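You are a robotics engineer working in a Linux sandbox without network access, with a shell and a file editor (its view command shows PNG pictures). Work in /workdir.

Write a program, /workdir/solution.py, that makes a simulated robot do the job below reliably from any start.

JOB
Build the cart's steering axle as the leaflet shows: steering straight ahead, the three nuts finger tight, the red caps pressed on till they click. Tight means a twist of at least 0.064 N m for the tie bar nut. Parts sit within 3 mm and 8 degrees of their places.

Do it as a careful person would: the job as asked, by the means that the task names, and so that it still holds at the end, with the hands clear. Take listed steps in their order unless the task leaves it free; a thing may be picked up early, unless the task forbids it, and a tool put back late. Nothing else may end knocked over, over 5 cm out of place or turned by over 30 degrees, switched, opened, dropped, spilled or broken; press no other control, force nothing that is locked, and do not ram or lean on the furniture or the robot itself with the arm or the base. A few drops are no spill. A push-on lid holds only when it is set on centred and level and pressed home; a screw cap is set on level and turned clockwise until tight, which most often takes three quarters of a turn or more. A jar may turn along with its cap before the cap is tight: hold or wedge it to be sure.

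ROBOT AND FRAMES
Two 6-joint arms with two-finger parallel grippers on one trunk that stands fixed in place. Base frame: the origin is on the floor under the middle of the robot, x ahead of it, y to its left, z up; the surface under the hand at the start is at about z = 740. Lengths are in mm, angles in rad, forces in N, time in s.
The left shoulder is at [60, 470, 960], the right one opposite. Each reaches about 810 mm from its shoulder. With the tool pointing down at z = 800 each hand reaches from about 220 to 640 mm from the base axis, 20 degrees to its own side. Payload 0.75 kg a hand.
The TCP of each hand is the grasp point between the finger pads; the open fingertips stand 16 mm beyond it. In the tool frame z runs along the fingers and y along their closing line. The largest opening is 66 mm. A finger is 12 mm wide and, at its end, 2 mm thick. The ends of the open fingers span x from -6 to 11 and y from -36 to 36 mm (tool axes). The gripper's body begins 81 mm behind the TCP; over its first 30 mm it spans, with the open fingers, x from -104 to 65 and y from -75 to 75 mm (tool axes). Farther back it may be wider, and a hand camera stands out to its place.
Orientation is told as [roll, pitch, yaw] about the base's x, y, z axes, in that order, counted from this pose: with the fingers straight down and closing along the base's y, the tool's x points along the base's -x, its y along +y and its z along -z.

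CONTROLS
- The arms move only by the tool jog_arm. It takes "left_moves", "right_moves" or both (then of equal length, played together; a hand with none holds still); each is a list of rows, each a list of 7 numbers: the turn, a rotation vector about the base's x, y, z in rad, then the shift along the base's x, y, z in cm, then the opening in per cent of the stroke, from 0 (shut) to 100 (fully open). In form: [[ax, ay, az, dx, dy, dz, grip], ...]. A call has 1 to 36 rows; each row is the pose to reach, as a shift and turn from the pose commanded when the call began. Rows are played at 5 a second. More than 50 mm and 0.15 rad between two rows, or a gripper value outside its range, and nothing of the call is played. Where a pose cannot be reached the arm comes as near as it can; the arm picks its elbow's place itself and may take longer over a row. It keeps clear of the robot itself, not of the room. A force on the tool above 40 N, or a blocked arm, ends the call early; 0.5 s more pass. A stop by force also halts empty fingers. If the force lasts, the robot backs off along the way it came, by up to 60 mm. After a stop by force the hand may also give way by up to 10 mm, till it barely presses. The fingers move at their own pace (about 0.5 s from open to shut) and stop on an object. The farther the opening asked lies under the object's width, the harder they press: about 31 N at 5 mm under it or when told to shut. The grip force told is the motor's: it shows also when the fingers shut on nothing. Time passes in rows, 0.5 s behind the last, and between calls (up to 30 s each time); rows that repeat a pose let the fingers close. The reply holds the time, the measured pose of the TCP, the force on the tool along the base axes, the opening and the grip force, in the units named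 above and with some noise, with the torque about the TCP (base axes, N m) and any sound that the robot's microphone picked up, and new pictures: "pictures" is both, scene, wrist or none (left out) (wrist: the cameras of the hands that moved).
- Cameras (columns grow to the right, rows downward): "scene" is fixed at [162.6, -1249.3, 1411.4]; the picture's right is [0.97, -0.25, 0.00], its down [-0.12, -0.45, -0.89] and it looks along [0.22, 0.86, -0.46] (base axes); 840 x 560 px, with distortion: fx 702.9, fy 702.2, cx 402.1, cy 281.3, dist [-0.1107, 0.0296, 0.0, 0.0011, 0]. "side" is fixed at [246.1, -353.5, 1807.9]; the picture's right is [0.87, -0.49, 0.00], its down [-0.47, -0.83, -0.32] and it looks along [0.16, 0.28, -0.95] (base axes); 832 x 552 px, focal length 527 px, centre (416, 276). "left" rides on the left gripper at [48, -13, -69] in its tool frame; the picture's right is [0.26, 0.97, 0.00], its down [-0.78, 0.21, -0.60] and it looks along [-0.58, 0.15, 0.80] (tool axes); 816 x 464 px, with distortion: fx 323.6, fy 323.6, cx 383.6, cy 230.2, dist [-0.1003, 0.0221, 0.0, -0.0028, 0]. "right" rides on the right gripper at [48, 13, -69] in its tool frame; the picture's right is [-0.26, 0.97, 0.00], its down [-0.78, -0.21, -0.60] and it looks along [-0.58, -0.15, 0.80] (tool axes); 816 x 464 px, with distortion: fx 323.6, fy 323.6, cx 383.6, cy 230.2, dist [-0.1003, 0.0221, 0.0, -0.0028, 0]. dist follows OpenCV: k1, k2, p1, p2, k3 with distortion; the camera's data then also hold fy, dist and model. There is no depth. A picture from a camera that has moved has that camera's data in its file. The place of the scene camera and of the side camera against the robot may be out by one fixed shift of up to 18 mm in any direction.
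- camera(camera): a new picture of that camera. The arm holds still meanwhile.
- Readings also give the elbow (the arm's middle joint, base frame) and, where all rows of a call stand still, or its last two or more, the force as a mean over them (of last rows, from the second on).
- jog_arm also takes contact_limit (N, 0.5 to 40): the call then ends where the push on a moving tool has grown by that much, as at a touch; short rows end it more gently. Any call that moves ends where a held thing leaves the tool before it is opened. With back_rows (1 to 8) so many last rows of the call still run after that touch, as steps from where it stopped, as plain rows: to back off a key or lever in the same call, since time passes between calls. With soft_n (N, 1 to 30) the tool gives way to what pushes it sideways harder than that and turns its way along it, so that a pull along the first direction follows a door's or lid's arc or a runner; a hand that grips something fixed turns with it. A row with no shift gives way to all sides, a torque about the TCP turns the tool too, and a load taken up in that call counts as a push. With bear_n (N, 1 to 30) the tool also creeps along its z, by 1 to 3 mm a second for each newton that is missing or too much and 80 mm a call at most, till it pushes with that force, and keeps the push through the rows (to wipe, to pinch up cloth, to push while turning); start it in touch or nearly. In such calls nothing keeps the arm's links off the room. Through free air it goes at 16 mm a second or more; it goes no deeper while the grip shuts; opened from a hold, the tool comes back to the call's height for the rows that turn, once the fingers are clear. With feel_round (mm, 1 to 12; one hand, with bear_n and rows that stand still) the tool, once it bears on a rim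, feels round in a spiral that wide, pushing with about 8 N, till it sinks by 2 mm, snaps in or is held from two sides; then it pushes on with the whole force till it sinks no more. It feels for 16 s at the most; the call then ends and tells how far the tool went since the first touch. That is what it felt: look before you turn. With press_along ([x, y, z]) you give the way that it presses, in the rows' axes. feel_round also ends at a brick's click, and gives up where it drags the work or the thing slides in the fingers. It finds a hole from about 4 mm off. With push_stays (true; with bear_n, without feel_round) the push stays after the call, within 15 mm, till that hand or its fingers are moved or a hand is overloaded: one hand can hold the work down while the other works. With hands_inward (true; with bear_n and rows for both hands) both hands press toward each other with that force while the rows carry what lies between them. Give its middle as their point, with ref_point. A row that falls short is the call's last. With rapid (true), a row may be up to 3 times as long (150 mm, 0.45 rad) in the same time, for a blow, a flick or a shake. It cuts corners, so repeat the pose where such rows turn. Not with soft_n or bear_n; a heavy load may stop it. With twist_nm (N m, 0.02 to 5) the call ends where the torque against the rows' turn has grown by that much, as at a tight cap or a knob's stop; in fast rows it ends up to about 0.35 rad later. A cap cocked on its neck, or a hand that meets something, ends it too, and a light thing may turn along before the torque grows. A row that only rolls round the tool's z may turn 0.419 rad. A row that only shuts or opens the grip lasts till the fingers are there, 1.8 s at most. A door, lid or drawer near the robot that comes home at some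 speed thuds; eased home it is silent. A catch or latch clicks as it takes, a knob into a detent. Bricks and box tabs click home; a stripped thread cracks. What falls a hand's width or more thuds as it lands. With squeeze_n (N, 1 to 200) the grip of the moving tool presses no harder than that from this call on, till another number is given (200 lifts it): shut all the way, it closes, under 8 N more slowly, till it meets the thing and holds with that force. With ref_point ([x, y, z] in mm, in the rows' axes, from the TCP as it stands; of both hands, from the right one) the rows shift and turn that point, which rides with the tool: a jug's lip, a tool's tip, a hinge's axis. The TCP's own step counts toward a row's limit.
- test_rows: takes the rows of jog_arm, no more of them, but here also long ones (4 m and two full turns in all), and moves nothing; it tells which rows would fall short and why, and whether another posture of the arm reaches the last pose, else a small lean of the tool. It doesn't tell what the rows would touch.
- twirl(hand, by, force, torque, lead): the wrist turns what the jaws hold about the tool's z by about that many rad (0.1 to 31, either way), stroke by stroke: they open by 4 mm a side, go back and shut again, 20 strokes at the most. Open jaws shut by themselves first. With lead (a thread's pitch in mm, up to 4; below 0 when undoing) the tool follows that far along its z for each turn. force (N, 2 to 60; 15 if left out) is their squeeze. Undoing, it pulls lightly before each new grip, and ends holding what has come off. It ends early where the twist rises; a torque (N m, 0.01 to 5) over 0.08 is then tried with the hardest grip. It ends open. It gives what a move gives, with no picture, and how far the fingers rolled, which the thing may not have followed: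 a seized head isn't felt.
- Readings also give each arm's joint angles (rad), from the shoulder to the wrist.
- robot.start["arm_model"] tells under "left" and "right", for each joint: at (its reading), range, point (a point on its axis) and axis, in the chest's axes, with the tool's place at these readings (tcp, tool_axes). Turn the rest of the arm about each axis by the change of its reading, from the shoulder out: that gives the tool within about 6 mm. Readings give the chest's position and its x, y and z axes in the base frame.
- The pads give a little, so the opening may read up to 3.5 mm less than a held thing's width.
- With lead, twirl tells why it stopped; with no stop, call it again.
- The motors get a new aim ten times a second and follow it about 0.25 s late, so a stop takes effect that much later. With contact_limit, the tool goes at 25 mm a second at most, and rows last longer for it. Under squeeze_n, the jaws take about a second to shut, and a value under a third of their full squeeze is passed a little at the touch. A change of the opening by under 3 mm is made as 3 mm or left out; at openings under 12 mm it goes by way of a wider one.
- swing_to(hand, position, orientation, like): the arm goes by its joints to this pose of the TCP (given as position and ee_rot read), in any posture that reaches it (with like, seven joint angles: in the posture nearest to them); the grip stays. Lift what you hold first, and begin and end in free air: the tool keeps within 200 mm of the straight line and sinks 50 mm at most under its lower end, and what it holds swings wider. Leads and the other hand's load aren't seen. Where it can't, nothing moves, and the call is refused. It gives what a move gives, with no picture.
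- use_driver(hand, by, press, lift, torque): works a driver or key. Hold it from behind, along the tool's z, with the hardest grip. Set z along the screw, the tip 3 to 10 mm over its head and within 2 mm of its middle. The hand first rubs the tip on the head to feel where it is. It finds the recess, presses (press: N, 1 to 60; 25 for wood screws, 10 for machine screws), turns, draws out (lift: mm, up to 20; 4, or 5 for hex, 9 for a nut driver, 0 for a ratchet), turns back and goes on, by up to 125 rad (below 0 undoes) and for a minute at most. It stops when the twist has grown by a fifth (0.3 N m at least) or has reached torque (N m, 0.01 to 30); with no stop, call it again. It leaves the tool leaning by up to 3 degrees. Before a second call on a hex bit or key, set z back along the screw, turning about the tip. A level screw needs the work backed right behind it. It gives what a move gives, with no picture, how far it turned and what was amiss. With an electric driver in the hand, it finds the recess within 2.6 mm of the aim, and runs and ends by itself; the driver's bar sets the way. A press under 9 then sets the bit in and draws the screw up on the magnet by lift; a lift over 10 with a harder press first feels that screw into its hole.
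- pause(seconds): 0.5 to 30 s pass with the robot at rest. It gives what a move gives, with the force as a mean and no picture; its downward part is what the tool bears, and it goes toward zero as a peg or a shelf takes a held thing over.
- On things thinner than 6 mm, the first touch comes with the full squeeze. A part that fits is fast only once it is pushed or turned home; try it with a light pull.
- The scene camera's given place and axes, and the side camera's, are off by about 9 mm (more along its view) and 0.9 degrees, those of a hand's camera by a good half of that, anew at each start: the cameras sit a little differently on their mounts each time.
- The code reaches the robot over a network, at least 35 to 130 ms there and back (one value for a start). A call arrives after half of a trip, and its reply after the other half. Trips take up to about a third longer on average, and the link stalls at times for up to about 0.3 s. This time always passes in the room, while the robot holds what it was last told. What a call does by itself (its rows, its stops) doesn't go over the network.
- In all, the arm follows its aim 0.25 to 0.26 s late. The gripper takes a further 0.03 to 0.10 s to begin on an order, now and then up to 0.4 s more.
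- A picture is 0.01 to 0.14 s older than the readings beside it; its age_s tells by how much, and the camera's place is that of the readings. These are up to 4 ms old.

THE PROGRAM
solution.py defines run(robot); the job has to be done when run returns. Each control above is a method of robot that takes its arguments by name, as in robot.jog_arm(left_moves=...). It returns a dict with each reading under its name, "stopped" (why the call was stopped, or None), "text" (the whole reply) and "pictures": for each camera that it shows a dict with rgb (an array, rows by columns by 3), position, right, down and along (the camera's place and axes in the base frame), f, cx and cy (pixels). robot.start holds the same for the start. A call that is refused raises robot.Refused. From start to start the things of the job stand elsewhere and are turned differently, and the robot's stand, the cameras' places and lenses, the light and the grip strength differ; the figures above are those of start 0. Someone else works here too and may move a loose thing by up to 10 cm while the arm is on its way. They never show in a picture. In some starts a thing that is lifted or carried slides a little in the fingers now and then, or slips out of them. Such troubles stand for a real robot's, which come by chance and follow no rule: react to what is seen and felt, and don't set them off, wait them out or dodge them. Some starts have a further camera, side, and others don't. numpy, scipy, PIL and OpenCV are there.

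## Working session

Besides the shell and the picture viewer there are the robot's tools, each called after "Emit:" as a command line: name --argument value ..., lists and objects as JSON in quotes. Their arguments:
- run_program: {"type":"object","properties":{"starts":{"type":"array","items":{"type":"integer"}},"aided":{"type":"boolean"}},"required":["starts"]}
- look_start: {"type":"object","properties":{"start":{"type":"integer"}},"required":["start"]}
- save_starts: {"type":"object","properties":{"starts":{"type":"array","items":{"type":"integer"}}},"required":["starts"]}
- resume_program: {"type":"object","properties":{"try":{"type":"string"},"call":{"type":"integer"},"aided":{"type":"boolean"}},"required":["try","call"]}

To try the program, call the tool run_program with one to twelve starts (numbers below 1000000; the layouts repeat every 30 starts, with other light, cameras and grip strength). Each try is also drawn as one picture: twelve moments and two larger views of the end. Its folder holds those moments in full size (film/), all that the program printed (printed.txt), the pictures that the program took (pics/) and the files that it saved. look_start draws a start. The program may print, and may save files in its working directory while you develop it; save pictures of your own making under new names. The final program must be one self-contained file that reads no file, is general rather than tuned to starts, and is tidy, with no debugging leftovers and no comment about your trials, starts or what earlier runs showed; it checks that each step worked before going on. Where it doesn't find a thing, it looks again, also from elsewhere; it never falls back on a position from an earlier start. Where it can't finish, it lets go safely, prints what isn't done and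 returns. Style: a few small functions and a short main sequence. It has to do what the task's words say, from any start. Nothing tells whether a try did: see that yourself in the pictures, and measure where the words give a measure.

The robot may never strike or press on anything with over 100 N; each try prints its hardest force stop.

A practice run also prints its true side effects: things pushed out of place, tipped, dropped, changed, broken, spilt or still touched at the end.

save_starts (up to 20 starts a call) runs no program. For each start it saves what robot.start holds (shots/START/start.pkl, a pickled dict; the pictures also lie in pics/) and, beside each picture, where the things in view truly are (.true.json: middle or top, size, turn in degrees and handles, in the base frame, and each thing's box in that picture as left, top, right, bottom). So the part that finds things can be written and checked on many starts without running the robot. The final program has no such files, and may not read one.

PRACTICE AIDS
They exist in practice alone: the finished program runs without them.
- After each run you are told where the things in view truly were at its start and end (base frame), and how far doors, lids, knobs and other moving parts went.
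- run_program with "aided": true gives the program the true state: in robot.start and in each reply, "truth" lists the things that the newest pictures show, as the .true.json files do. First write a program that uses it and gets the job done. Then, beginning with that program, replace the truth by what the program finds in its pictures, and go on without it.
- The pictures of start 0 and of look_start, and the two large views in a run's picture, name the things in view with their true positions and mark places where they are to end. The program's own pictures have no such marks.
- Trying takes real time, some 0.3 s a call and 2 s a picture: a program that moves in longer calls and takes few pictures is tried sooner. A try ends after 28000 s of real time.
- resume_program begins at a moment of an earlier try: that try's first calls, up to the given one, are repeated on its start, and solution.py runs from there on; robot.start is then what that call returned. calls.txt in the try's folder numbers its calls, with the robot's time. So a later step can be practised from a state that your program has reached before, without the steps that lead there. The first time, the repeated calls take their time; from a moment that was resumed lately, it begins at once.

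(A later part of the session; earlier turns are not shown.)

View /workdir/v/a.png

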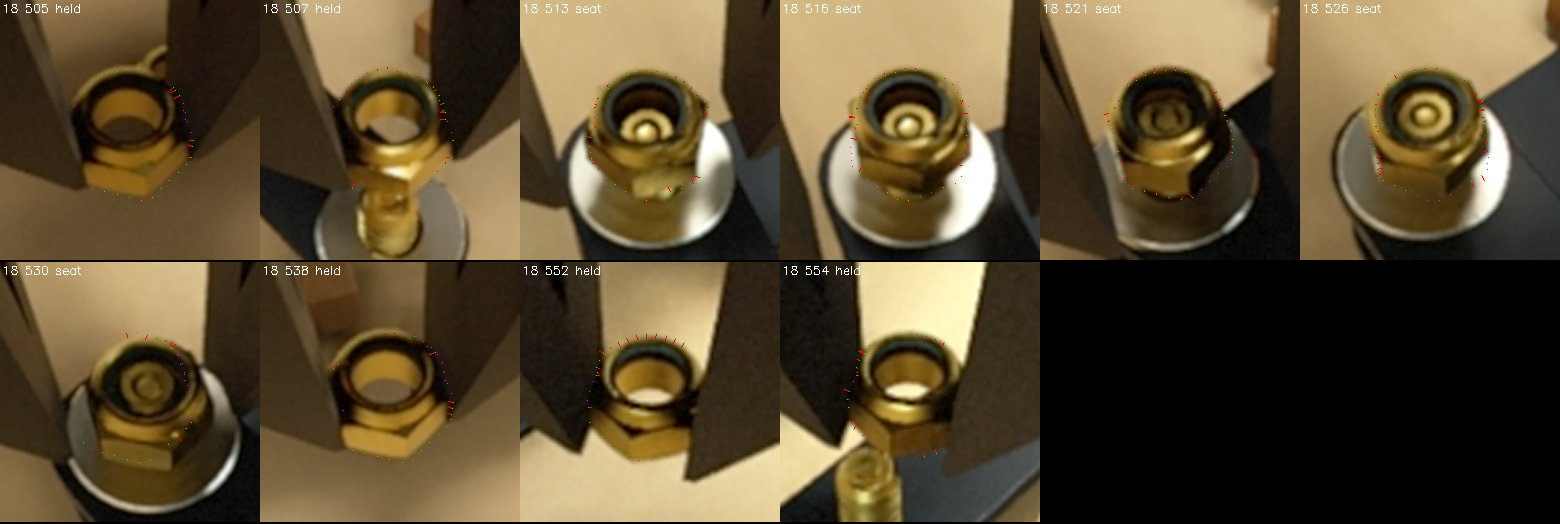

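```bash
cd /workdir && wc -l src/* tools/*
```

```text
   168 src/a_geometry.py
   171 src/b_models.py
   134 src/c_view.py
   187 src/d_arm.py
    49 src/e_calibration.py
   334 src/f_finding.py
    88 src/g_moving.py
   110 src/h_planning.py
   306 src/i_actions.py
    16 tools/build.py
    41 tools/dry.py
    15 tools/ev.py
     3 tools/exp.sh
    57 tools/exp1.py
    51 tools/fingerfit.py
    47 tools/fitkin.py
    21 tools/geo.py
    79 tools/hooks.py
    63 tools/jigfit.py
    20 tools/kin.py
   103 tools/lib.py
    38 tools/mock.py
    17 tools/o2.py
    31 tools/ortho.py
     9 tools/redo.py
    67 tools/sfm.py
    48 tools/shape.py
    15 tools/watchdog.txt
    31 tools/x1.py
     7 tools/x2.py
    36 tools/x3.py
     7 tools/x_survey.py
  2369 total
```

```bash
cd /workdir && cat src/a_geometry.py src/b_models.py src/c_view.py
```

```text
"""Builds the cart's steering axle as its leaflet shows, with two arms and their hand cameras.

All places are in the jig's frame: the origin lies on the board under the middle kingpin, x points
away from the robot, y to its left and z up. Lengths are in mm and angles in rad.
"""
import functools
import itertools

import cv2
import numpy as np
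from scipy import ndimage
from scipy.spatial import ConvexHull
from scipy.spatial.transform import Rotation

X, Y, Z = np.eye(3)
DOWN = np.diag([-1.0, 1.0, -1.0])
norm = np.linalg.norm


# ---------------------------------------------------------------- poses and solids

def unit(v):
    return v / np.maximum(norm(v, axis=-1, keepdims=True), 1e-12)


def turn(vector):
    vector = np.asarray(vector, float)
    return cv2.Rodrigues(vector)[0] if vector.ndim == 1 else Rotation.from_rotvec(vector).as_matrix()


def turn_of(rotation):
    return Rotation.from_matrix(rotation[:3, :3]).as_rotvec()


def pose(place=(0, 0, 0), rotation=np.eye(3)):
    T = np.zeros(np.broadcast_shapes(np.shape(place)[:-1], rotation.shape[:-2]) + (4, 4))
    T[..., :3, :3], T[..., :3, 3], T[..., 3, 3] = rotation, place, 1
    return T


def nudge(six):
    """The pose made of a shift and a rotation vector."""
    return pose(six[:3], turn(six[3:]))


def inverse(T):
    return pose(-T[:3, :3].T @ T[:3, 3], T[:3, :3].T)


def carry(T, points):
    return np.asarray(points, float) @ np.swapaxes(T[..., :3, :3], -1, -2) + (T[:3, 3] if T.ndim == 2 else T[..., None, :3, 3])


def shifted(T, by):
    return pose(T[..., :3, 3] + by, T[..., :3, :3])


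def wrap(angle):
    return (angle + np.pi) % (2 * np.pi) - np.pi


def yaw_of(T):
    return np.arctan2(T[1, 0] - T[0, 1], T[0, 0] + T[1, 1])


def angle_between(a, b):
    return np.arccos(np.clip(unit(a) @ unit(b), -1, 1))


def righting(axis):
    """The smallest rotation that takes this axis to the vertical."""
    return turn(unit(np.cross(axis, Z) + 1e-9 * X) * angle_between(axis, Z))


class Solid:
    """A convex solid of one colour, with sample points along its edges."""

    def __init__(self, colour, corners, step=2.5):
        hull = ConvexHull(corners)
        self.colour, self.corners = colour, hull.points[hull.vertices]
        self.planes = np.unique(hull.equations.round(5), axis=0)
        self.middle = (self.corners.min(0) + self.corners.max(0)) / 2
        self.radius = norm(self.corners - self.middle, axis=1).max()
        rows = []
        for face, corner in itertools.product(range(len(hull.simplices)), range(3)):
            other = hull.neighbors[face, corner]
            first, second = hull.equations[face, :3], hull.equations[other, :3]
            if other > face and first @ second < 0.9999:
                a, b = hull.points[np.delete(hull.simplices[face], corner)]
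                count = max(1, round(norm(b - a) / step))
                rows += [[a + (b - a) * (i + 0.5) / count, unit(b - a), first, second] for i in range(count)]
        self.samples = np.array(rows).transpose(1, 0, 2)

    def surface(self, cell):
        """Patches of the faces, about a cell wide: their middles, and their normals times their areas."""
        hull, random = ConvexHull(self.corners), np.random.default_rng(0)
        a, b, c = hull.points[hull.simplices].transpose(1, 0, 2)
        areas = norm(np.cross(b - a, c - a), axis=1) / 2
        faces = random.choice(len(areas), 20000, p=areas / areas.sum())
        points = (hull.points[hull.simplices[faces]] * random.dirichlet(np.ones(3), len(faces))[..., None]).sum(1)
        normals = hull.equations[faces, :3]
        keys = np.c_[np.floor((points - self.middle) / cell), (1.3 * normals).round()]
        groups = np.unique(keys, axis=0, return_inverse=True)[1].ravel()
        sums = np.array([np.bincount(groups, column) for column in np.c_[points, normals, np.ones(len(faces))].T]).T
        sums = sums[sums[:, 6] > 0.15 * np.median(sums[:, 6])]
        return sums[:, :3] / sums[:, 6:], sums[:, 3:6] * areas.sum() / len(faces)

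    def outline(self, eye):
        """Points and tangents of the silhouette as seen from the eye."""
        points, tangents, first, second = self.samples
        a, b = ((eye - points) * first).sum(1), ((eye - points) * second).sum(1)
        edge = a * b < 0
        sign = np.sign((np.cross(points - eye, tangents) * (first + second)).sum(1))
        return points[edge], (tangents * sign[:, None])[edge]

    def depth(self, eye, rays):
        """How far each ray goes till it meets the solid."""
        far = np.full(len(rays), np.inf)
        to = self.middle - eye
        along = rays @ to
        near = np.flatnonzero((to @ to - along ** 2 < self.radius ** 2) & (along > -self.radius))
        if len(near):
            slope = rays[near] @ self.planes[:, :3].T + 1e-12
            t = -(self.planes[:, :3] @ eye + self.planes[:, 3]) / slope
            enter, leave = np.where(slope < 0, t, 0).max(1), np.where(slope > 0, t, np.inf).min(1)
            far[near] = np.where(enter < leave, enter, np.inf)
        return far


def thinned(points, cell):
    return points[np.unique((points / cell).round(), axis=0, return_index=True)[1]]


def circle(x, y, radius, sides=32):
    angles = np.arange(sides) * 2 * np.pi / sides
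    return np.c_[x + radius * np.cos(angles), y + radius * np.sin(angles)]


def rounded(x0, x1, y0, y1, radius):
    return np.vstack([circle(x, y, radius, 16) for x in (x0 + radius, x1 - radius) for y in (y0 + radius, y1 - radius)])


def plate(colour, z0, z1, *outlines, step=2.5):
    points = np.vstack(outlines)
    return Solid(colour, np.vstack([np.c_[points, np.full(len(points), z)] for z in (z0, z1)]), step)


def box(colour, x0, x1, y0, y1, z0, z1, step=2.5):
    return plate(colour, z0, z1, list(itertools.product((x0, x1), (y0, y1))), step=step)


def lathe(colour, profile, x=0, y=0, place=np.eye(4), sides=32):
    """A turned solid from its (radius, height) profile."""
    rings = [np.c_[circle(x, y, radius, sides), np.full(sides, z)] for radius, z in profile]
    return Solid(colour, carry(place, np.vstack(rings)), 1.5)


def cast(eye, rays, scene):
    """For each ray the distance to the first solid of the scene, and that solid's colour."""
    far, colour = np.full(len(rays), np.inf), np.full(len(rays), '', 'U8')
    for solids, T in scene:
        own_eye, own_rays = (eye - T[:3, 3]) @ T[:3, :3], rays @ T[:3, :3]
        for solid in solids:
            depth = solid.depth(own_eye, own_rays)
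            colour[depth < far] = solid.colour
            far = np.minimum(far, depth)
    return far, colour

# ---------------------------------------------------------------- what things look like

WOODS = {'board', 'table', 'block'}
WOOD_COLOURS = {'board': np.array([200.0, 168.0, 108.0]), 'table': np.array([165.0, 122.0, 72.0])}

# For finding edges: signals of the linear channels that fall at a thing's outline, and the backgrounds where they do.
SIGNALS = {
    'black': (lambda r, g, b: -25 * r ** 0.55, WOODS | {'stand'}),
    'board': (lambda r, g, b: 35 * g ** 0.62, {'table'}),
    'block': (lambda r, g, b: -18 * g ** 0.62, {'board'}),
    'white': (lambda r, g, b: 45 * (b + 0.02) / (r + 0.04), WOODS | {'mirror', 'rim', 'stand'}),
    'red': (lambda r, g, b: 30 * (0.8 * r - 1.3 * g), WOODS | {'black', 'mirror', 'white', 'hand'}),
    'orange': (lambda r, g, b: 30 * (0.8 * r - 1.2 * g), WOODS | {'black', 'mirror', 'hand'}),
    'blue': (lambda r, g, b: 30 * (b - 0.7 * r), WOODS | {'black', 'brass', 'mirror', 'hand'}),
    'brass': (lambda r, g, b: -60 * (b + 0.01) / (g + 0.02), WOODS | {'black', 'blue', 'white', 'hand'}),
}

# For finding things: margins that are over 0 on a colour, and over 1 where it is plain.
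TESTS = {
    'black': lambda r, g, b: np.minimum((62 - r) / 15, (1.6 * r + 20 - b) / 6),
    'white': lambda r, g, b: np.minimum((b - 0.655 * r) / (0.05 * r + 1), np.minimum(r - 62, 1.15 * r - b) / 12),
    'rim': lambda r, g, b: TESTS['white'](r, g, b),
    'red': lambda r, g, b: np.minimum((0.68 * r - 14 - g) / 6, (0.18 * r + 1 - g + b) / (0.04 * r + 1)),
    'orange': lambda r, g, b: np.minimum((0.6 * r - 6 - g) / 8, (g - b - 0.2 * r) / (0.04 * r + 1)),
    'blue': lambda r, g, b: np.minimum(b - 1.1 * r - 12, b - g - 10) / 6,
    'brass': lambda r, g, b: np.minimum((0.5 * g - 2 - b) / (0.05 * g + 1), (g - 0.56 * r) / 4),
    'wood': lambda r, g, b: np.minimum((0.655 * r - b) / (0.05 * r + 1), (r - 45) / 15),
}

LOOKALIKES = {'white': ['rim'], 'rim': ['white'], 'brass': ['rim', 'white', 'black', 'block', 'stand'], 'orange': ['block', 'stand']}

TABLE_TOP, BEAM_TOP, PIN_TOP = -12.0, 24.7, 74.7
BOARD_X, BOARD_Y = (-134.4, 184.0), (-419.0, 419.0)
PINS, LEVER, PLATE, STUD_TOP, HUB_TOP = (-140.0, 0.0, 140.0), 80.0, 4.0, 30.3, 32.0
PEGS, BAR_REST = [(-43.4, y, 9.0) for y in (-232, -284, -336)], (153.0, 0.0, 14.0)


def both(function):
    return [solid for side in (-1, 1) for solid in function(side)]


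def beam():
    section = rounded(-12.5, 12.5, 0, BEAM_TOP, 2)
    tube = Solid('black', [(x, y, z) for x, z in section for y in (-165, 165)])
    tabs = [plate('black', 0, 2.3, rounded(-45, 45, y - 14, y + 14, 4)) for y in (-85, 85)]
    pins = [lathe('mirror', [(6, BEAM_TOP), (6, PIN_TOP - 1.5), (4.6, PIN_TOP - 0.3)], 0, y) for y in PINS]
    return [tube] + tabs + pins + [lathe('white', [(4.8, PIN_TOP - 0.3), (4.8, PIN_TOP)], 0, y) for y in PINS]


def blocks(side):
    return [box('block', -23, 23, side * 165.5, side * 175.5, 0, 17.4),
            *both(lambda end: [box('block', end * 13, end * 23, side * 110.5, side * 165.5, 0, 17.4)]),
            box('stand', 132, 173, side * 94, side * 106, 0, 14), box('stand', 44, 65, side * 315, side * 326, 0, 11)]


def finger(side):
    """A finger in the tool's frame at no opening: its tip exactly, the rest generously."""
    def frustum(colour, *faces):
        return Solid(colour, [(x, side * y, z) for xs, ys, z in faces for x in xs for y in ys], 1.0)
    bulge = [(x, side * y, z) for x, z in circle(8, -42, 19, 12) for y in (5, 30)]
    return [frustum('black', ((-1.6, 8.4), (0, 1.7), 15.8), ((-15, 15.2), (3.6, 19), -22)),
            frustum('hand', ((-14, 16), (3, 19), -17), ((-28, 22), (7, 40), -81)), Solid('hand', bulge, 10)]


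JIG = [box('table', -190, 480, -750, 750, -40, TABLE_TOP, 200), box('board', *BOARD_X, *BOARD_Y, TABLE_TOP, 0, 10),
       *beam(), *both(blocks), lathe('block', [(12.7, 0), (12.7, 21)], -95, -125),
       *[lathe('stand', [(6.5, 0), (6.5, 9)], x, y) for x, y, _ in PEGS]]
FINGERS = {side: finger(side) for side in (-1, 1)}
FINGER_SKIN = np.vstack([thinned(solid.samples[0], cell) for solid, cell in zip(FINGERS[1], (4, 10, 12))])
FINGERTIPS = np.array([(-1.6, 0, 15.8), (8.4, 0, 15.8)])
BODY_SKIN = np.mgrid[-104:65:7j, -75:75:7j, -81:-150:2j].reshape(3, -1).T


class Kind:
    """A kind of part. Its frame lies as it is fitted, with the origin at the lower mouth of its bore.

    A grip is the point between the pads, the closing direction, the width and a cost.
    A round part looks the same after one of its so many turns, and an even one also upside down.
    A handle is a set of grips by which the part is moved without being lifted.
    """

    def __init__(self, name, colour, solids, grips, turns=1, even=False, rests=(0,), marks=None, handle=None):
        self.name, self.colour, self.solids, self.turns, self.even = name, colour, solids, turns, even
        self.grips, self.handle = grips, handle and Kind(name, colour, solids, handle, marks=[None])
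        self.rests = [[tilt] for tilt in rests]
        self.slants = [0.4, 0.8, 1.2, 1.9, 2.3, 2.7] if turns > 1 else [0.1, 0.2, 0.35, 0.55]
        corners = np.vstack([solid.corners for solid in solids])
        self.middle, self.height = (corners.min(0) + corners.max(0)) / 2, corners[:, 2].max()
        self.radius = norm(corners - self.middle, axis=1).max()
        self.skin = thinned(np.vstack([solid.samples[0] for solid in solids]), 3.5 if self.radius < 100 else 6)
        self.marks = marks or [self.open_surface(solid) for solid in solids if solid.colour in TESTS]

    def open_surface(self, solid):
        """The patches of one of its solids that no other hides."""
        points, areas = solid.surface(np.clip(self.radius / 4.5 if self.radius < 120 else 8, 2, 0.6 * solid.radius))
        hidden = [(points @ other.planes[:, :3].T + other.planes[:, 3] < 0.02).all(1) for other in self.solids if other is not solid]
        keep = ~np.any(hidden + [np.zeros(len(points), bool)], 0)
        return solid.colour, (points - 0.9 * unit(areas))[keep], areas[keep] * (3 if solid.colour == 'brass' else 1)


def faced_ring(radius, height):
    """A ring of which only the faces have a colour of their own."""
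    return [lathe('rim', [(radius - 0.05, 0.1), (radius - 0.05, height - 0.1)]),
            *[lathe('white', [(radius, z), (radius, z + 0.1)]) for z in (0, height - 0.1)]]


def hub_and_stud():
    return [lathe('black', [(10.7, 0), (10.7, HUB_TOP)]),
            lathe('brass', [(4, PLATE), (4, STUD_TOP - 1.4), (2.6, STUD_TOP)], LEVER)]


def plate_grips(x, width):
    return [((x, 0, 1.5), side * Y, width, 0) for side in (-1, 1)]


def edge_grips(y, width):
    """Grips across the tie bar, which holds even if the closing line slants."""
    return [((0, y, 0.5), turn(Y * slant)[:, 0] * side, width, 4 * abs(slant)) for slant in np.arange(-6, 7) * 0.07 for side in (-1, 1)]


def across(width, *heights):
    return [(Z * height, Y, width, 0.3 * rank) for rank, height in enumerate(heights)]


def hub_grips(weight):
    """Grips on a hub, the better the more they close along the line to where its weight lies."""
    return [(Z * height, (*closing, 0), 21.6, cost + abs(closing @ (weight[1], -weight[0])) / 10)
            for closing in circle(0, 0, 1, 24) for height, cost in ((17, 0), (25, 0.7))]


def knuckle(name, side):
    outward = pose(Z * 17, turn(-X * side * np.pi / 2))
    solids = [plate('black', 0, PLATE, circle(0, 0, 11), circle(LEVER, 0, 11)), *hub_and_stud(),
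              lathe('black', [(9, 5), (9, 16.6)], place=outward), lathe('white', [(5.9, 16.6), (5.9, 66)], place=outward)]
    return Kind(name, 'black', solids, hub_grips((18, 14 * side)), handle=plate_grips(64, 22))


def yoke():
    waist = [(x, side * y) for x, y in ((-40, 16), (-12, 23), (20, 23)) for side in (-1, 1)]
    solids = [plate('black', 0, PLATE, outline) for outline in (rounded(-94, -10, -16, 16, 12.5), [*waist, *rounded(50, 92, -15.3, 15.3, 12)])]
    return Kind('yoke', 'black', solids + hub_and_stud(), hub_grips((4, 0)), handle=plate_grips(-70, 32))


def tie_bar():
    outlines = [rounded(-10.6, 10.6, -20, 151.2, 4), [*circle(0, -141, 10.6), (-10.6, 20), (10.6, 20)],
                [(side * x, end * y) for x, y in ((17.8, 2), (17, 6.5), (10.6, 30)) for side in (-1, 1) for end in (-1, 1)]]
    grips, ends = edge_grips(0, 34.5) + [(0 * Z, side * X, 34.5, 1) for side in (-1, 1)], edge_grips(-128, 21) + edge_grips(128, 21)
    return Kind('tie bar', 'black', [plate('black', 0, PLATE, outline) for outline in outlines], grips, handle=ends)


def leaflet():
    slope = pose(Z * TABLE_TOP, turn(-Y * 1.08))
    paper = [(x, y, 0) for x in (4, 30, 70) for y in (-200, 200)] + [(4, y, 0) for y in range(-180, 181, 30)]
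    around = [(-7, y, TABLE_TOP) for y in range(-200, 201, 40)] + [(x, y, TABLE_TOP) for x in (0, 8) for y in (-212, 212)]
    marks = [('white', carry(slope, paper), np.tile(slope[:3, 2], (len(paper), 1))), ('wood', np.array(around), np.tile(Z, (len(around), 1)))]
    sheet = carry(slope, box('paper', 0, 290, -206, 206, -3, 0, 100).corners)
    return Kind('leaflet', 'white', [Solid('paper', np.vstack([sheet, sheet * (1, 1, 0) + (20, 0, TABLE_TOP)]), 50)], [], marks=marks)


COLLAR = Kind('thrust collar', 'white', faced_ring(12.3, 8), across(24.6, 5, 7), 24, True, (0, np.pi / 2))
WASHER = Kind('washer', 'white', faced_ring(10.1, 2), across(20, 1, 0), 24, True)
SPACER = Kind('spacer', 'blue', [lathe('blue', [(7.8, 0), (7.8, 10)])], across(15.6, 5.5, 7.5), 24, True, (0, np.pi / 2))
CAP = Kind('red cap', 'red', [lathe('red', [(11, 0), (11, 11.5), (9, 14)])], across(22, 7, 9), 24, rests=(0, np.pi / 2, np.pi))
NUT = Kind('nut', 'brass', [lathe('brass', [(7.4, 0), (7.4, 5.5)], sides=6), lathe('brass', [(6.2, 5), (6.2, 7.5), (5.5, 8)])],
           [((-2.6, 0, 4.3), Y, 13, 0), ((0, 2.6, 4), X, 14.6, 3)], 6, rests=(0, np.pi / 2, np.pi))
DRAWBAR_PIN = Kind('drawbar pin', 'orange', [lathe('mirror', [(4, 0), (4, 30)]), lathe('orange', [(10, 30), (10, 42), (8.5, 44)])],
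                   across(20, 36), 24, rests=(0, 1.37, np.pi))
BEAM = Kind('beam', 'black', JIG[1:], [], marks=[None])
YOKE, TIE_BAR, LEAFLET = yoke(), tie_bar(), leaflet()
RIGHT_KNUCKLE, LEFT_KNUCKLE = knuckle('right knuckle', -1), knuckle('left knuckle', 1)
LINKS = (RIGHT_KNUCKLE, YOKE, LEFT_KNUCKLE)

# ---------------------------------------------------------------- pictures

class View:
    """A hand camera's picture, with the camera's pose and the fingers that stand in it."""

    def __init__(self, picture, q, opening, mount):
        self.rgb, self.q, self.opening, self.mount = picture['rgb'], q, opening, mount
        self.camera, self.tool, self.fingers, self.gain = None, None, [], None
        self.focal = np.array([picture['f'], picture.get('fy', picture['f'])])
        self.centre = np.array([picture['cx'], picture['cy']]) - 0.5
        self.dist = np.array(picture.get('dist', np.zeros(5)), float)
        self.signals, self.smooth = {}, cv2.GaussianBlur(self.rgb, (0, 0), 0.9)

    @property
    def eye(self):
        return self.camera[:3, 3]

    def flat(self, points, camera=None):
        """Undistorted picture coordinates of points."""
        seen = carry(inverse(self.camera if camera is None else camera), points)
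        return seen[..., :2] / np.maximum(seen[..., 2:], 1.0)

    def distort(self, flat):
        k1, k2, p1, p2, k3 = self.dist
        x, y = flat[..., 0], flat[..., 1]
        r = np.minimum(x * x + y * y, 3.5)
        gain = 1 + r * (k1 + r * (k2 + r * k3))
        bent = np.stack([x * gain + 2 * p1 * x * y + p2 * (r + 2 * x * x),
                         y * gain + 2 * p2 * x * y + p1 * (r + 2 * y * y)], -1)
        return bent * self.focal + self.centre

    def pixels(self, points):
        return self.distort(self.flat(points))

    def inside(self, pixels, margin=2):
        return ((pixels >= margin) & (pixels <= np.array(self.rgb.shape[1::-1]) - 1 - margin)).all(-1)

    def aims_near(self, place):
        return angle_between(place - self.eye, self.tool[:3, :3] @ (-0.25, 0, 0.96)) < 0.45

    def rays(self, flat):
        return unit(np.c_[flat, np.ones(len(flat))] @ self.camera[:3, :3].T)

    def signal(self, colour):
        """An image that falls at the outline of things of this colour."""
        if colour not in self.signals:
            linear = cv2.GaussianBlur((self.rgb * self.balance() / 200) ** 1.6, (0, 0), 0.7)
            self.signals[colour] = SIGNALS[colour][0](*linear.transpose(2, 0, 1)).astype('f4')
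        return self.signals[colour]

    def colours(self, pixels):
        """The balanced red, green and blue at a grid of pixels."""
        return (self.sample(self.smooth, pixels) * self.balance()).transpose(2, 0, 1)

    def balance(self):
        """The gains that give the wood its usual colour."""
        if self.gain is None:
            flat = np.mgrid[-1.2:1.3:0.06, -0.7:0.7:0.05].reshape(2, -1).T
            flat = flat[self.inside(self.distort(flat))]
            met = cast(self.eye, self.rays(flat), [(JIG[:2], np.eye(4))] + self.fingers)[1]
            wood = 'board' if (met == 'board').sum() > 60 else 'table'
            u, v = self.distort(flat[met == wood]).astype(int).T
            colours = self.rgb[v, u].astype('f4')
            lit = colours[colours[:, 1] >= np.median(colours[:, 1])] if len(colours) > 30 else [WOOD_COLOURS[wood]]
            self.gain = (WOOD_COLOURS[wood] / np.maximum(np.median(lit, 0), 20)).astype('f4')
        return self.gain

    def edges(self, solids, T, scene, reach):
        """Looks for a body's silhouette within so many pixels of where it is expected.

        Gives the visible silhouette points in the body's frame, their normals and the edges' places
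        in undistorted coordinates, and whether an edge was found.
        """
        eye = carry(inverse(T), self.eye)
        outlines = [solid.outline(eye) for solid in solids]
        own, tangents = (np.vstack([outline[i] for outline in outlines]) for i in (0, 1))
        colours = np.repeat([solid.colour for solid in solids], [len(outline[0]) for outline in outlines])
        points, pixel = carry(T, own), 1 / self.focal[0]
        flat = self.flat(points)
        along = unit(self.flat(carry(T, own + 0.1 * tangents)) - flat)
        normals = np.c_[-along[:, 1], along[:, 0]]
        keep = self.inside(self.distort(flat), 4) & np.isin(colours, list(SIGNALS)) & (norm(flat, axis=1) < 1.8)
        own, points, flat, along, normals, colours = (a[keep] for a in (own, points, flat, along, normals, colours))
        probes = np.vstack([flat + normals * pixel * d for d in (-0.3, 1.0, 3.0)])
        far, met = (a.reshape(3, -1) for a in cast(self.eye, self.rays(probes), scene + self.fingers))
        distance = norm(points - self.eye, axis=1)
        keep = (far[0] > distance - 4) & (met[0] == colours) & (far[1:] > distance - 12).all(0)
        keep &= np.array([{a, b} <= SIGNALS[c][1] for c, a, b in zip(colours, *met[1:])], bool)
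        own, flat, along, normals, colours = (a[keep] for a in (own, flat, along, normals, colours))
        steps = np.arange(-reach - 1.5, reach + 1.6, 0.5)
        offset, found = np.zeros(len(own)), np.zeros(len(own), bool)
        for colour in set(colours):
            rows = np.flatnonzero(colours == colour)
            line = flat[rows, None] + normals[rows, None] * steps[:, None] * pixel
            profile = np.mean([self.sample(self.signal(colour), self.distort(line + along[rows, None] * d * pixel))
                               for d in (-1, 0, 1)], 0)
            offset[rows], found[rows] = steepest_fall(profile, steps, reach)
        return own, normals, flat + normals * offset[:, None] * pixel, found

    @staticmethod
    def sample(image, pixels):
        u, v = pixels.astype('f4').transpose(2, 0, 1)
        return cv2.remap(image, u, v, cv2.INTER_LINEAR, borderMode=cv2.BORDER_REPLICATE)

    def misses(self, edges, T, camera=None):
        """How many pixels the found edges lie from the body's outline at this pose."""
        own, normals, places, found = edges
        return ((self.flat(carry(T, own), camera) - places) * normals).sum(1)[found] * self.focal[0]


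def steepest_fall(profiles, steps, reach):
    """Where each profile falls most steeply, with a liking for the middle, and whether that is an edge."""
    fall, at = profiles[:, :-4] - profiles[:, 4:], steps[2:-2]
    rows = np.arange(len(fall))
    peaks = (fall[:, 1:-1] >= fall[:, :-2]) & (fall[:, 1:-1] > fall[:, 2:])
    best = 1 + (fall[:, 1:-1] * peaks / (1 + (at[1:-1] / reach) ** 2)).argmax(1)
    a, b, c = (fall[rows, best + i] for i in (-1, 0, 1))
    fine = np.clip(0.5 * (a - c) / np.minimum(a - 2 * b + c, -1e-6), -1, 1)
    return at[best] + 0.5 * fine, peaks[rows, best - 1] & (b > 1)


def solve(misses, start, mean, spread, scale, rounds=3):
    """Robust least squares on pixel misses, with a Gaussian prior. Gives the values and their covariance."""
    values, steps = np.array(start, float), np.diag(np.minimum(spread, 1.0) * 0.01)
    base = misses(values)
    slope = np.array([(misses(values + step) - base) / step.sum() for step in steps]).reshape(len(values), -1).T
    for _ in range(rounds):
        miss = base + slope @ (values - start)
        weight = 1 / (1 + (miss / scale) ** 2) ** 2 / max(scale, 1.0) ** 2 / 2
        covariance = np.linalg.inv(slope.T @ (slope * weight[:, None]) + np.diag(spread ** -2.0))
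        values = values - covariance @ (slope.T @ (weight * miss) + (values - mean) / spread ** 2)
    return values, covariance
```

```bash
cd /workdir && cat src/d_arm.py src/e_calibration.py
```

```text
# ---------------------------------------------------------------- the arms

UPPER_ARM, FOREARM, HAND = 305.94, 300.0, 200.0
LOWEST = np.array([-2.9, -1.2, 0.45, -1.9, 0.35, -2.9])
HIGHEST = np.array([2.9, 1.39, 2.7, 1.9, 2.1, 2.9])
FRICTION = np.array([1.5, 12.0, 5.5, 2.0, 2.5, 1.5]) / 1000
SAG = np.array([0, 12.0, 5.0, 0, 5.0, 0]) / 1000
STROKE = 66.0


def forward(q):
    """The tool's pose from the shoulder at one set of joint angles, or at many."""
    waist, lift, bend, twist, pitch, roll = q.T[..., None]
    upper = turn(Z * waist) @ turn(Y * lift)
    forearm = upper @ turn(Y * bend)
    tool = forearm @ turn(Z * twist) @ turn(Y * pitch) @ turn(Z * roll)
    return pose(upper[..., 2] * UPPER_ARM + forearm[..., 2] * FOREARM + tool[..., 2] * HAND, tool)


def backward(T):
    """The joint angles for one tool pose from the shoulder, or for many."""
    x, y, z = np.moveaxis(T[..., :3, 3] - HAND * T[..., :3, 2], -1, 0)
    waist = np.arctan2(y, x)
    bend = np.arccos(np.clip((x * x + y * y + z * z - UPPER_ARM ** 2 - FOREARM ** 2) / (2 * UPPER_ARM * FOREARM), -1, 0.93))
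    lift = np.arctan2(np.hypot(x, y), z) - np.arctan2(FOREARM * np.sin(bend), UPPER_ARM + FOREARM * np.cos(bend))
    forearm = Rotation.from_euler('ZY', np.stack([waist, lift + bend], -1).reshape(-1, 2)).as_matrix()
    M = np.swapaxes(forearm, -1, -2).reshape(T[..., :3, :3].shape) @ T[..., :3, :3]
    return np.stack([waist, lift, bend, np.arctan2(M[..., 1, 2], M[..., 0, 2]), np.arccos(np.clip(M[..., 2, 2], -1, 1)),
                     np.arctan2(M[..., 2, 1], -M[..., 2, 0])], -1)


def gap(T, goal):
    """The shift and the turn from a pose to a goal."""
    return np.r_[goal[:3, 3] - T[:3, 3], turn_of(goal[:3, :3] @ T[:3, :3].T)]


def hand_points(width):
    """Points on the outside of a hand that is this far open, in the tool's frame."""
    return np.vstack([BODY_SKIN] + [(FINGER_SKIN + Y * width / 2) * (1, side, 1) for side in FINGERS])


class Arm:
    """An arm with its camera. Its errors are the shoulder's place and the offsets of joints, fingers and camera."""

    def __init__(self, robot, hand):
        self.robot, self.hand, self.side = robot, hand, 1 if hand == 'left' else -1
        self.mounted = np.add(robot.start['chest position'], robot.start['arm_model'][hand]['point'][1])
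        self.errors = np.r_[self.mounted - (430, 0, 752), np.zeros(15)]
        self.width, self.slack, self.lead, self.parked = STROKE, np.zeros(6), -SAG, False
        self.load, self.held, self.clicked = None, None, False
        self.read(robot.start)
        self.anchor()
        self.mount = self.look().mount

    def read(self, reply):
        self.reply, self.opening = reply, reply[self.hand + '_opening']
        self.clicked |= any(sound in str(reply.get('heard')) for sound in ('snap', 'click'))
        rotation = Rotation.from_euler('xyz', reply[self.hand + '_ee_rot']).as_matrix() @ DOWN
        self.told = pose(reply[self.hand + '_position'], rotation)
        self.q = backward(shifted(self.told, -self.mounted))

    def anchor(self):
        """Reckons the command from the reading, as it stands in free air."""
        self.command = self.q + self.lead + FRICTION * self.slack

    @property
    def shoulder(self):
        return self.errors[:3]

    @property
    def carried(self):
        return self.tool() @ self.held

    def holds(self, width):
        return width - 4 < self.opening < width + 3

    def tool(self, q=None, errors=None):
        """The tool's true pose."""
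        errors = self.errors if errors is None else errors
        return shifted(forward((self.q if q is None else q) + errors[3:9]), errors[:3]) @ pose(errors[9:12])

    def joints(self, T):
        """The readings at which the tool truly has this pose."""
        return backward(pose(-self.shoulder) @ T @ pose(-self.errors[9:12])) - self.errors[3:9]

    def reaches(self, T):
        q = self.joints(T)
        return ((q > LOWEST) & (q < HIGHEST)).all(-1)

    def slope(self, held):
        """How a held frame shifts and turns with each joint."""
        now = self.tool() @ held
        return np.array([gap(now, self.tool(self.q + step) @ held) for step in np.eye(6) * 1e-4]).T * 1e4

    def camera(self, view, errors=None):
        errors = self.errors if errors is None else errors
        return self.tool(view.q, errors) @ view.mount @ nudge(errors[12:])

    def place_view(self, view):
        view.camera, view.tool = self.camera(view), self.tool(view.q)
        view.fingers = [(FINGERS[side], view.tool @ pose(Y * side * view.opening / 2)) for side in FINGERS]

    def hand_points(self, width=None):
        """Points on the outside of the hand and of what it holds, in the tool's frame."""
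        points = hand_points(self.width if width is None else width)
        return points if self.load is None else np.vstack([points, carry(self.held, self.load.kind.skin)])

    def look(self):
        """The picture of the last reply, or else a new one."""
        if self.hand not in self.reply['pictures']:
            self.play([self.command], pictures='wrist')
        picture = self.reply['pictures'][self.hand]
        axes = Rotation.from_matrix(np.array([picture['right'], picture['down'], picture['along']]).T).as_matrix()
        view = View(picture, self.q, self.opening, inverse(self.told) @ pose(picture['position'], axes))
        self.place_view(view)
        return view

    def play(self, commands, **options):
        """Plays joint commands as rows."""
        start = forward(self.command)
        steps = [gap(start, forward(command)) for command in commands]
        rows = [[*step[3:], *step[:3] / 10, 100 * self.width / STROKE] for step in steps]
        self.read(self.robot.jog_arm(**{self.hand + '_moves': np.array(rows).tolist()}, **options))
        self.command, self.parked = commands[-1], False
        whole = not self.reply['stopped'] and not any('out of reach' in key for key in self.reply)
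        if not whole:
            self.anchor()
        return whole

    def follow(self, path, picture=False, touch=False):
        """Moves through joint readings. The commands lead by the friction, and by the sag as it was last seen in free air."""
        commands, last = [self.command], self.q
        for q in path:
            self.slack, last = np.clip(self.slack + (q - last) / 0.001, -1, 1), q
            command = q + self.lead + FRICTION * self.slack
            poses = forward(np.linspace(commands[-1], command, 7))
            steps = 6 * np.array([gap(a, b) for a, b in zip(poses, poses[1:])])
            count = int(max(norm(steps[:, :3], axis=1).max() / 45, norm(steps[:, 3:], axis=1).max() / 0.135)) + 1
            commands += list(np.linspace(commands[-1], command, count + 1)[1:])
        commands = commands[1:]
        while len(commands) > 22:
            if not self.play(commands[:22]):
                return False
            commands = commands[22:]
        whole = self.play(commands + commands[-1:], **({'pictures': 'wrist'} if picture else {}))
        if not touch:
            self.lead = self.command - self.q - FRICTION * self.slack
        return whole

    def line(self, start, goal, step):
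        """Joint readings along a straight line."""
        way = gap(start, goal)
        shares = np.linspace(0, 1, int(max(norm(way[:3]) / step, norm(way[3:]) / 0.1)) + 2)[1:]
        return [self.joints(pose(start[:3, 3] + way[:3] * s, turn(way[3:] * s) @ start[:3, :3])) for s in shares]

    def slide(self, goal, step=10.0, **options):
        return self.follow(self.line(self.tool(), goal, step), **options)

    def trim(self, goal, held=np.eye(4), tolerance=0.6, tries=3, touch=False):
        """Brings a held frame over its goal by small moves, mostly of the wrist, which has little friction."""
        weights, costs = np.diag([10, 10, 2, 60, 60, 200.0]), np.diag([40, 400, 400, 40, 40, 40.0])
        for _ in range(tries):
            miss = gap(self.tool() @ held, goal)
            if norm(miss[:2]) < tolerance and abs(miss[2]) < 1.5 and abs(miss[5]) < tolerance / 60:
                break
            slope = weights @ self.slope(held)
            step = np.linalg.solve(slope.T @ slope + costs ** 2, slope.T @ weights @ miss)
            self.follow([self.q + 0.85 * step], touch=touch)

    def bear(self, force):
        """Bears straight down on what the hand touches."""
        self.play([self.command] * 12, bear_n=force, press_along=[0, 0, -1])

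    def rise(self, height):
        """Goes up into free air after a call that has shifted the command by itself, and takes up the command anew."""
        self.anchor()
        self.slide(shifted(self.tool(), Z * height), touch=True)
        self.anchor()

    def twirl(self, by, **options):
        self.read(self.robot.twirl(hand=self.hand, by=by, **options))
        self.width = self.opening
        self.anchor()

    def grip(self, width, **options):
        self.width = float(np.clip(width, 0, STROKE))
        self.play([self.command] * 4, **options)
# ---------------------------------------------------------------- finding the jig and the arms' errors

ERROR_SPREAD = np.array([30, 30, 10] + [0.06] + [0.04] * 5 + [0.6] * 3 + [5] * 3 + [0.008] * 3)


def find_beam(view):
    """Where the beam's dark shape lies in a picture: how well it matches, and its pose."""
    cell, half = 3.0, 110
    ground = (np.mgrid[-half:half + 1, -half:half + 1] * cell).reshape(2, -1).T
    points = np.c_[ground, np.full(len(ground), 12.0)]
    pixels = view.pixels(points)
    seen = view.inside(pixels) & np.isinf(cast(view.eye, unit(points - view.eye), view.fingers)[0])
    dark = TESTS['black'](*view.colours(pixels.reshape(2 * half + 1, -1, 2))) > 0
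    image, best = ((dark - 0.1) * seen.reshape(dark.shape)).astype('f4'), (0, None)
    for yaw in np.arange(-0.3, 0.31, 0.04):
        ahead, y = ((np.mgrid[-66:67, -70:71] * cell).transpose(1, 2, 0) @ turn(Z * yaw)[:2, :2]).transpose(2, 0, 1)
        x, y = abs(ahead), abs(y)
        tube, tabs = (x < 13) & (y < 165), (x > 15) & (x < 50) & (abs(y - 85) < 16)
        around = (x < 60) & (y < 195) & ((x > 25) | (y > 180)) & ((x > 54) | (abs(y - 85) > 26))
        bar = (abs(ahead - 152) < 25) & (y < 150)
        shape = (tube + 2.0 * tabs - 0.5 * around + 0.4 * bar).astype('f4')
        scores = cv2.filter2D(image, -1, shape, borderType=cv2.BORDER_CONSTANT) / shape.clip(0).sum()
        if scores.max() > best[0]:
            best = scores.max(), pose((*ground[scores.argmax()], 0), turn(Z * yaw))
    return best


def fit_errors(arm, views, prior, reaches):
    """Fits the arm's errors to the edges of the jig and of its own fingers. Gives the share that fits in each view."""
    for reach in reaches:
        found = []
        for view in views:
            arm.place_view(view)
            scene = [(JIG, np.eye(4))]
            view_reach = reach if view is views[-1] or reach < 4 else 4
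            found.append((view.edges(JIG, np.eye(4), scene, view_reach),
                          [view.edges(solids[:1], T, scene, 1.5 * view_reach) for solids, T in view.fingers]))

        def misses(errors):
            parts = []
            for view, (jig, tips) in zip(views, found):
                camera, tool = arm.camera(view, errors), arm.tool(view.q, errors)
                parts.append(view.misses(jig, np.eye(4), camera))
                parts += [0.4 * view.misses(tip, tool @ pose(Y * side * view.opening / 2), camera) for side, tip in zip(FINGERS, tips)]
            return np.concatenate(parts)
        arm.errors = solve(misses, arm.errors, prior, ERROR_SPREAD, max(reach / 3, 0.6), 5)[0]
    for view in views:
        arm.place_view(view)
    return np.array([(abs(view.misses(jig, np.eye(4))) < 1.2).sum() / max(len(jig[0]), 50) for view, (jig, _) in zip(views, found)])
```

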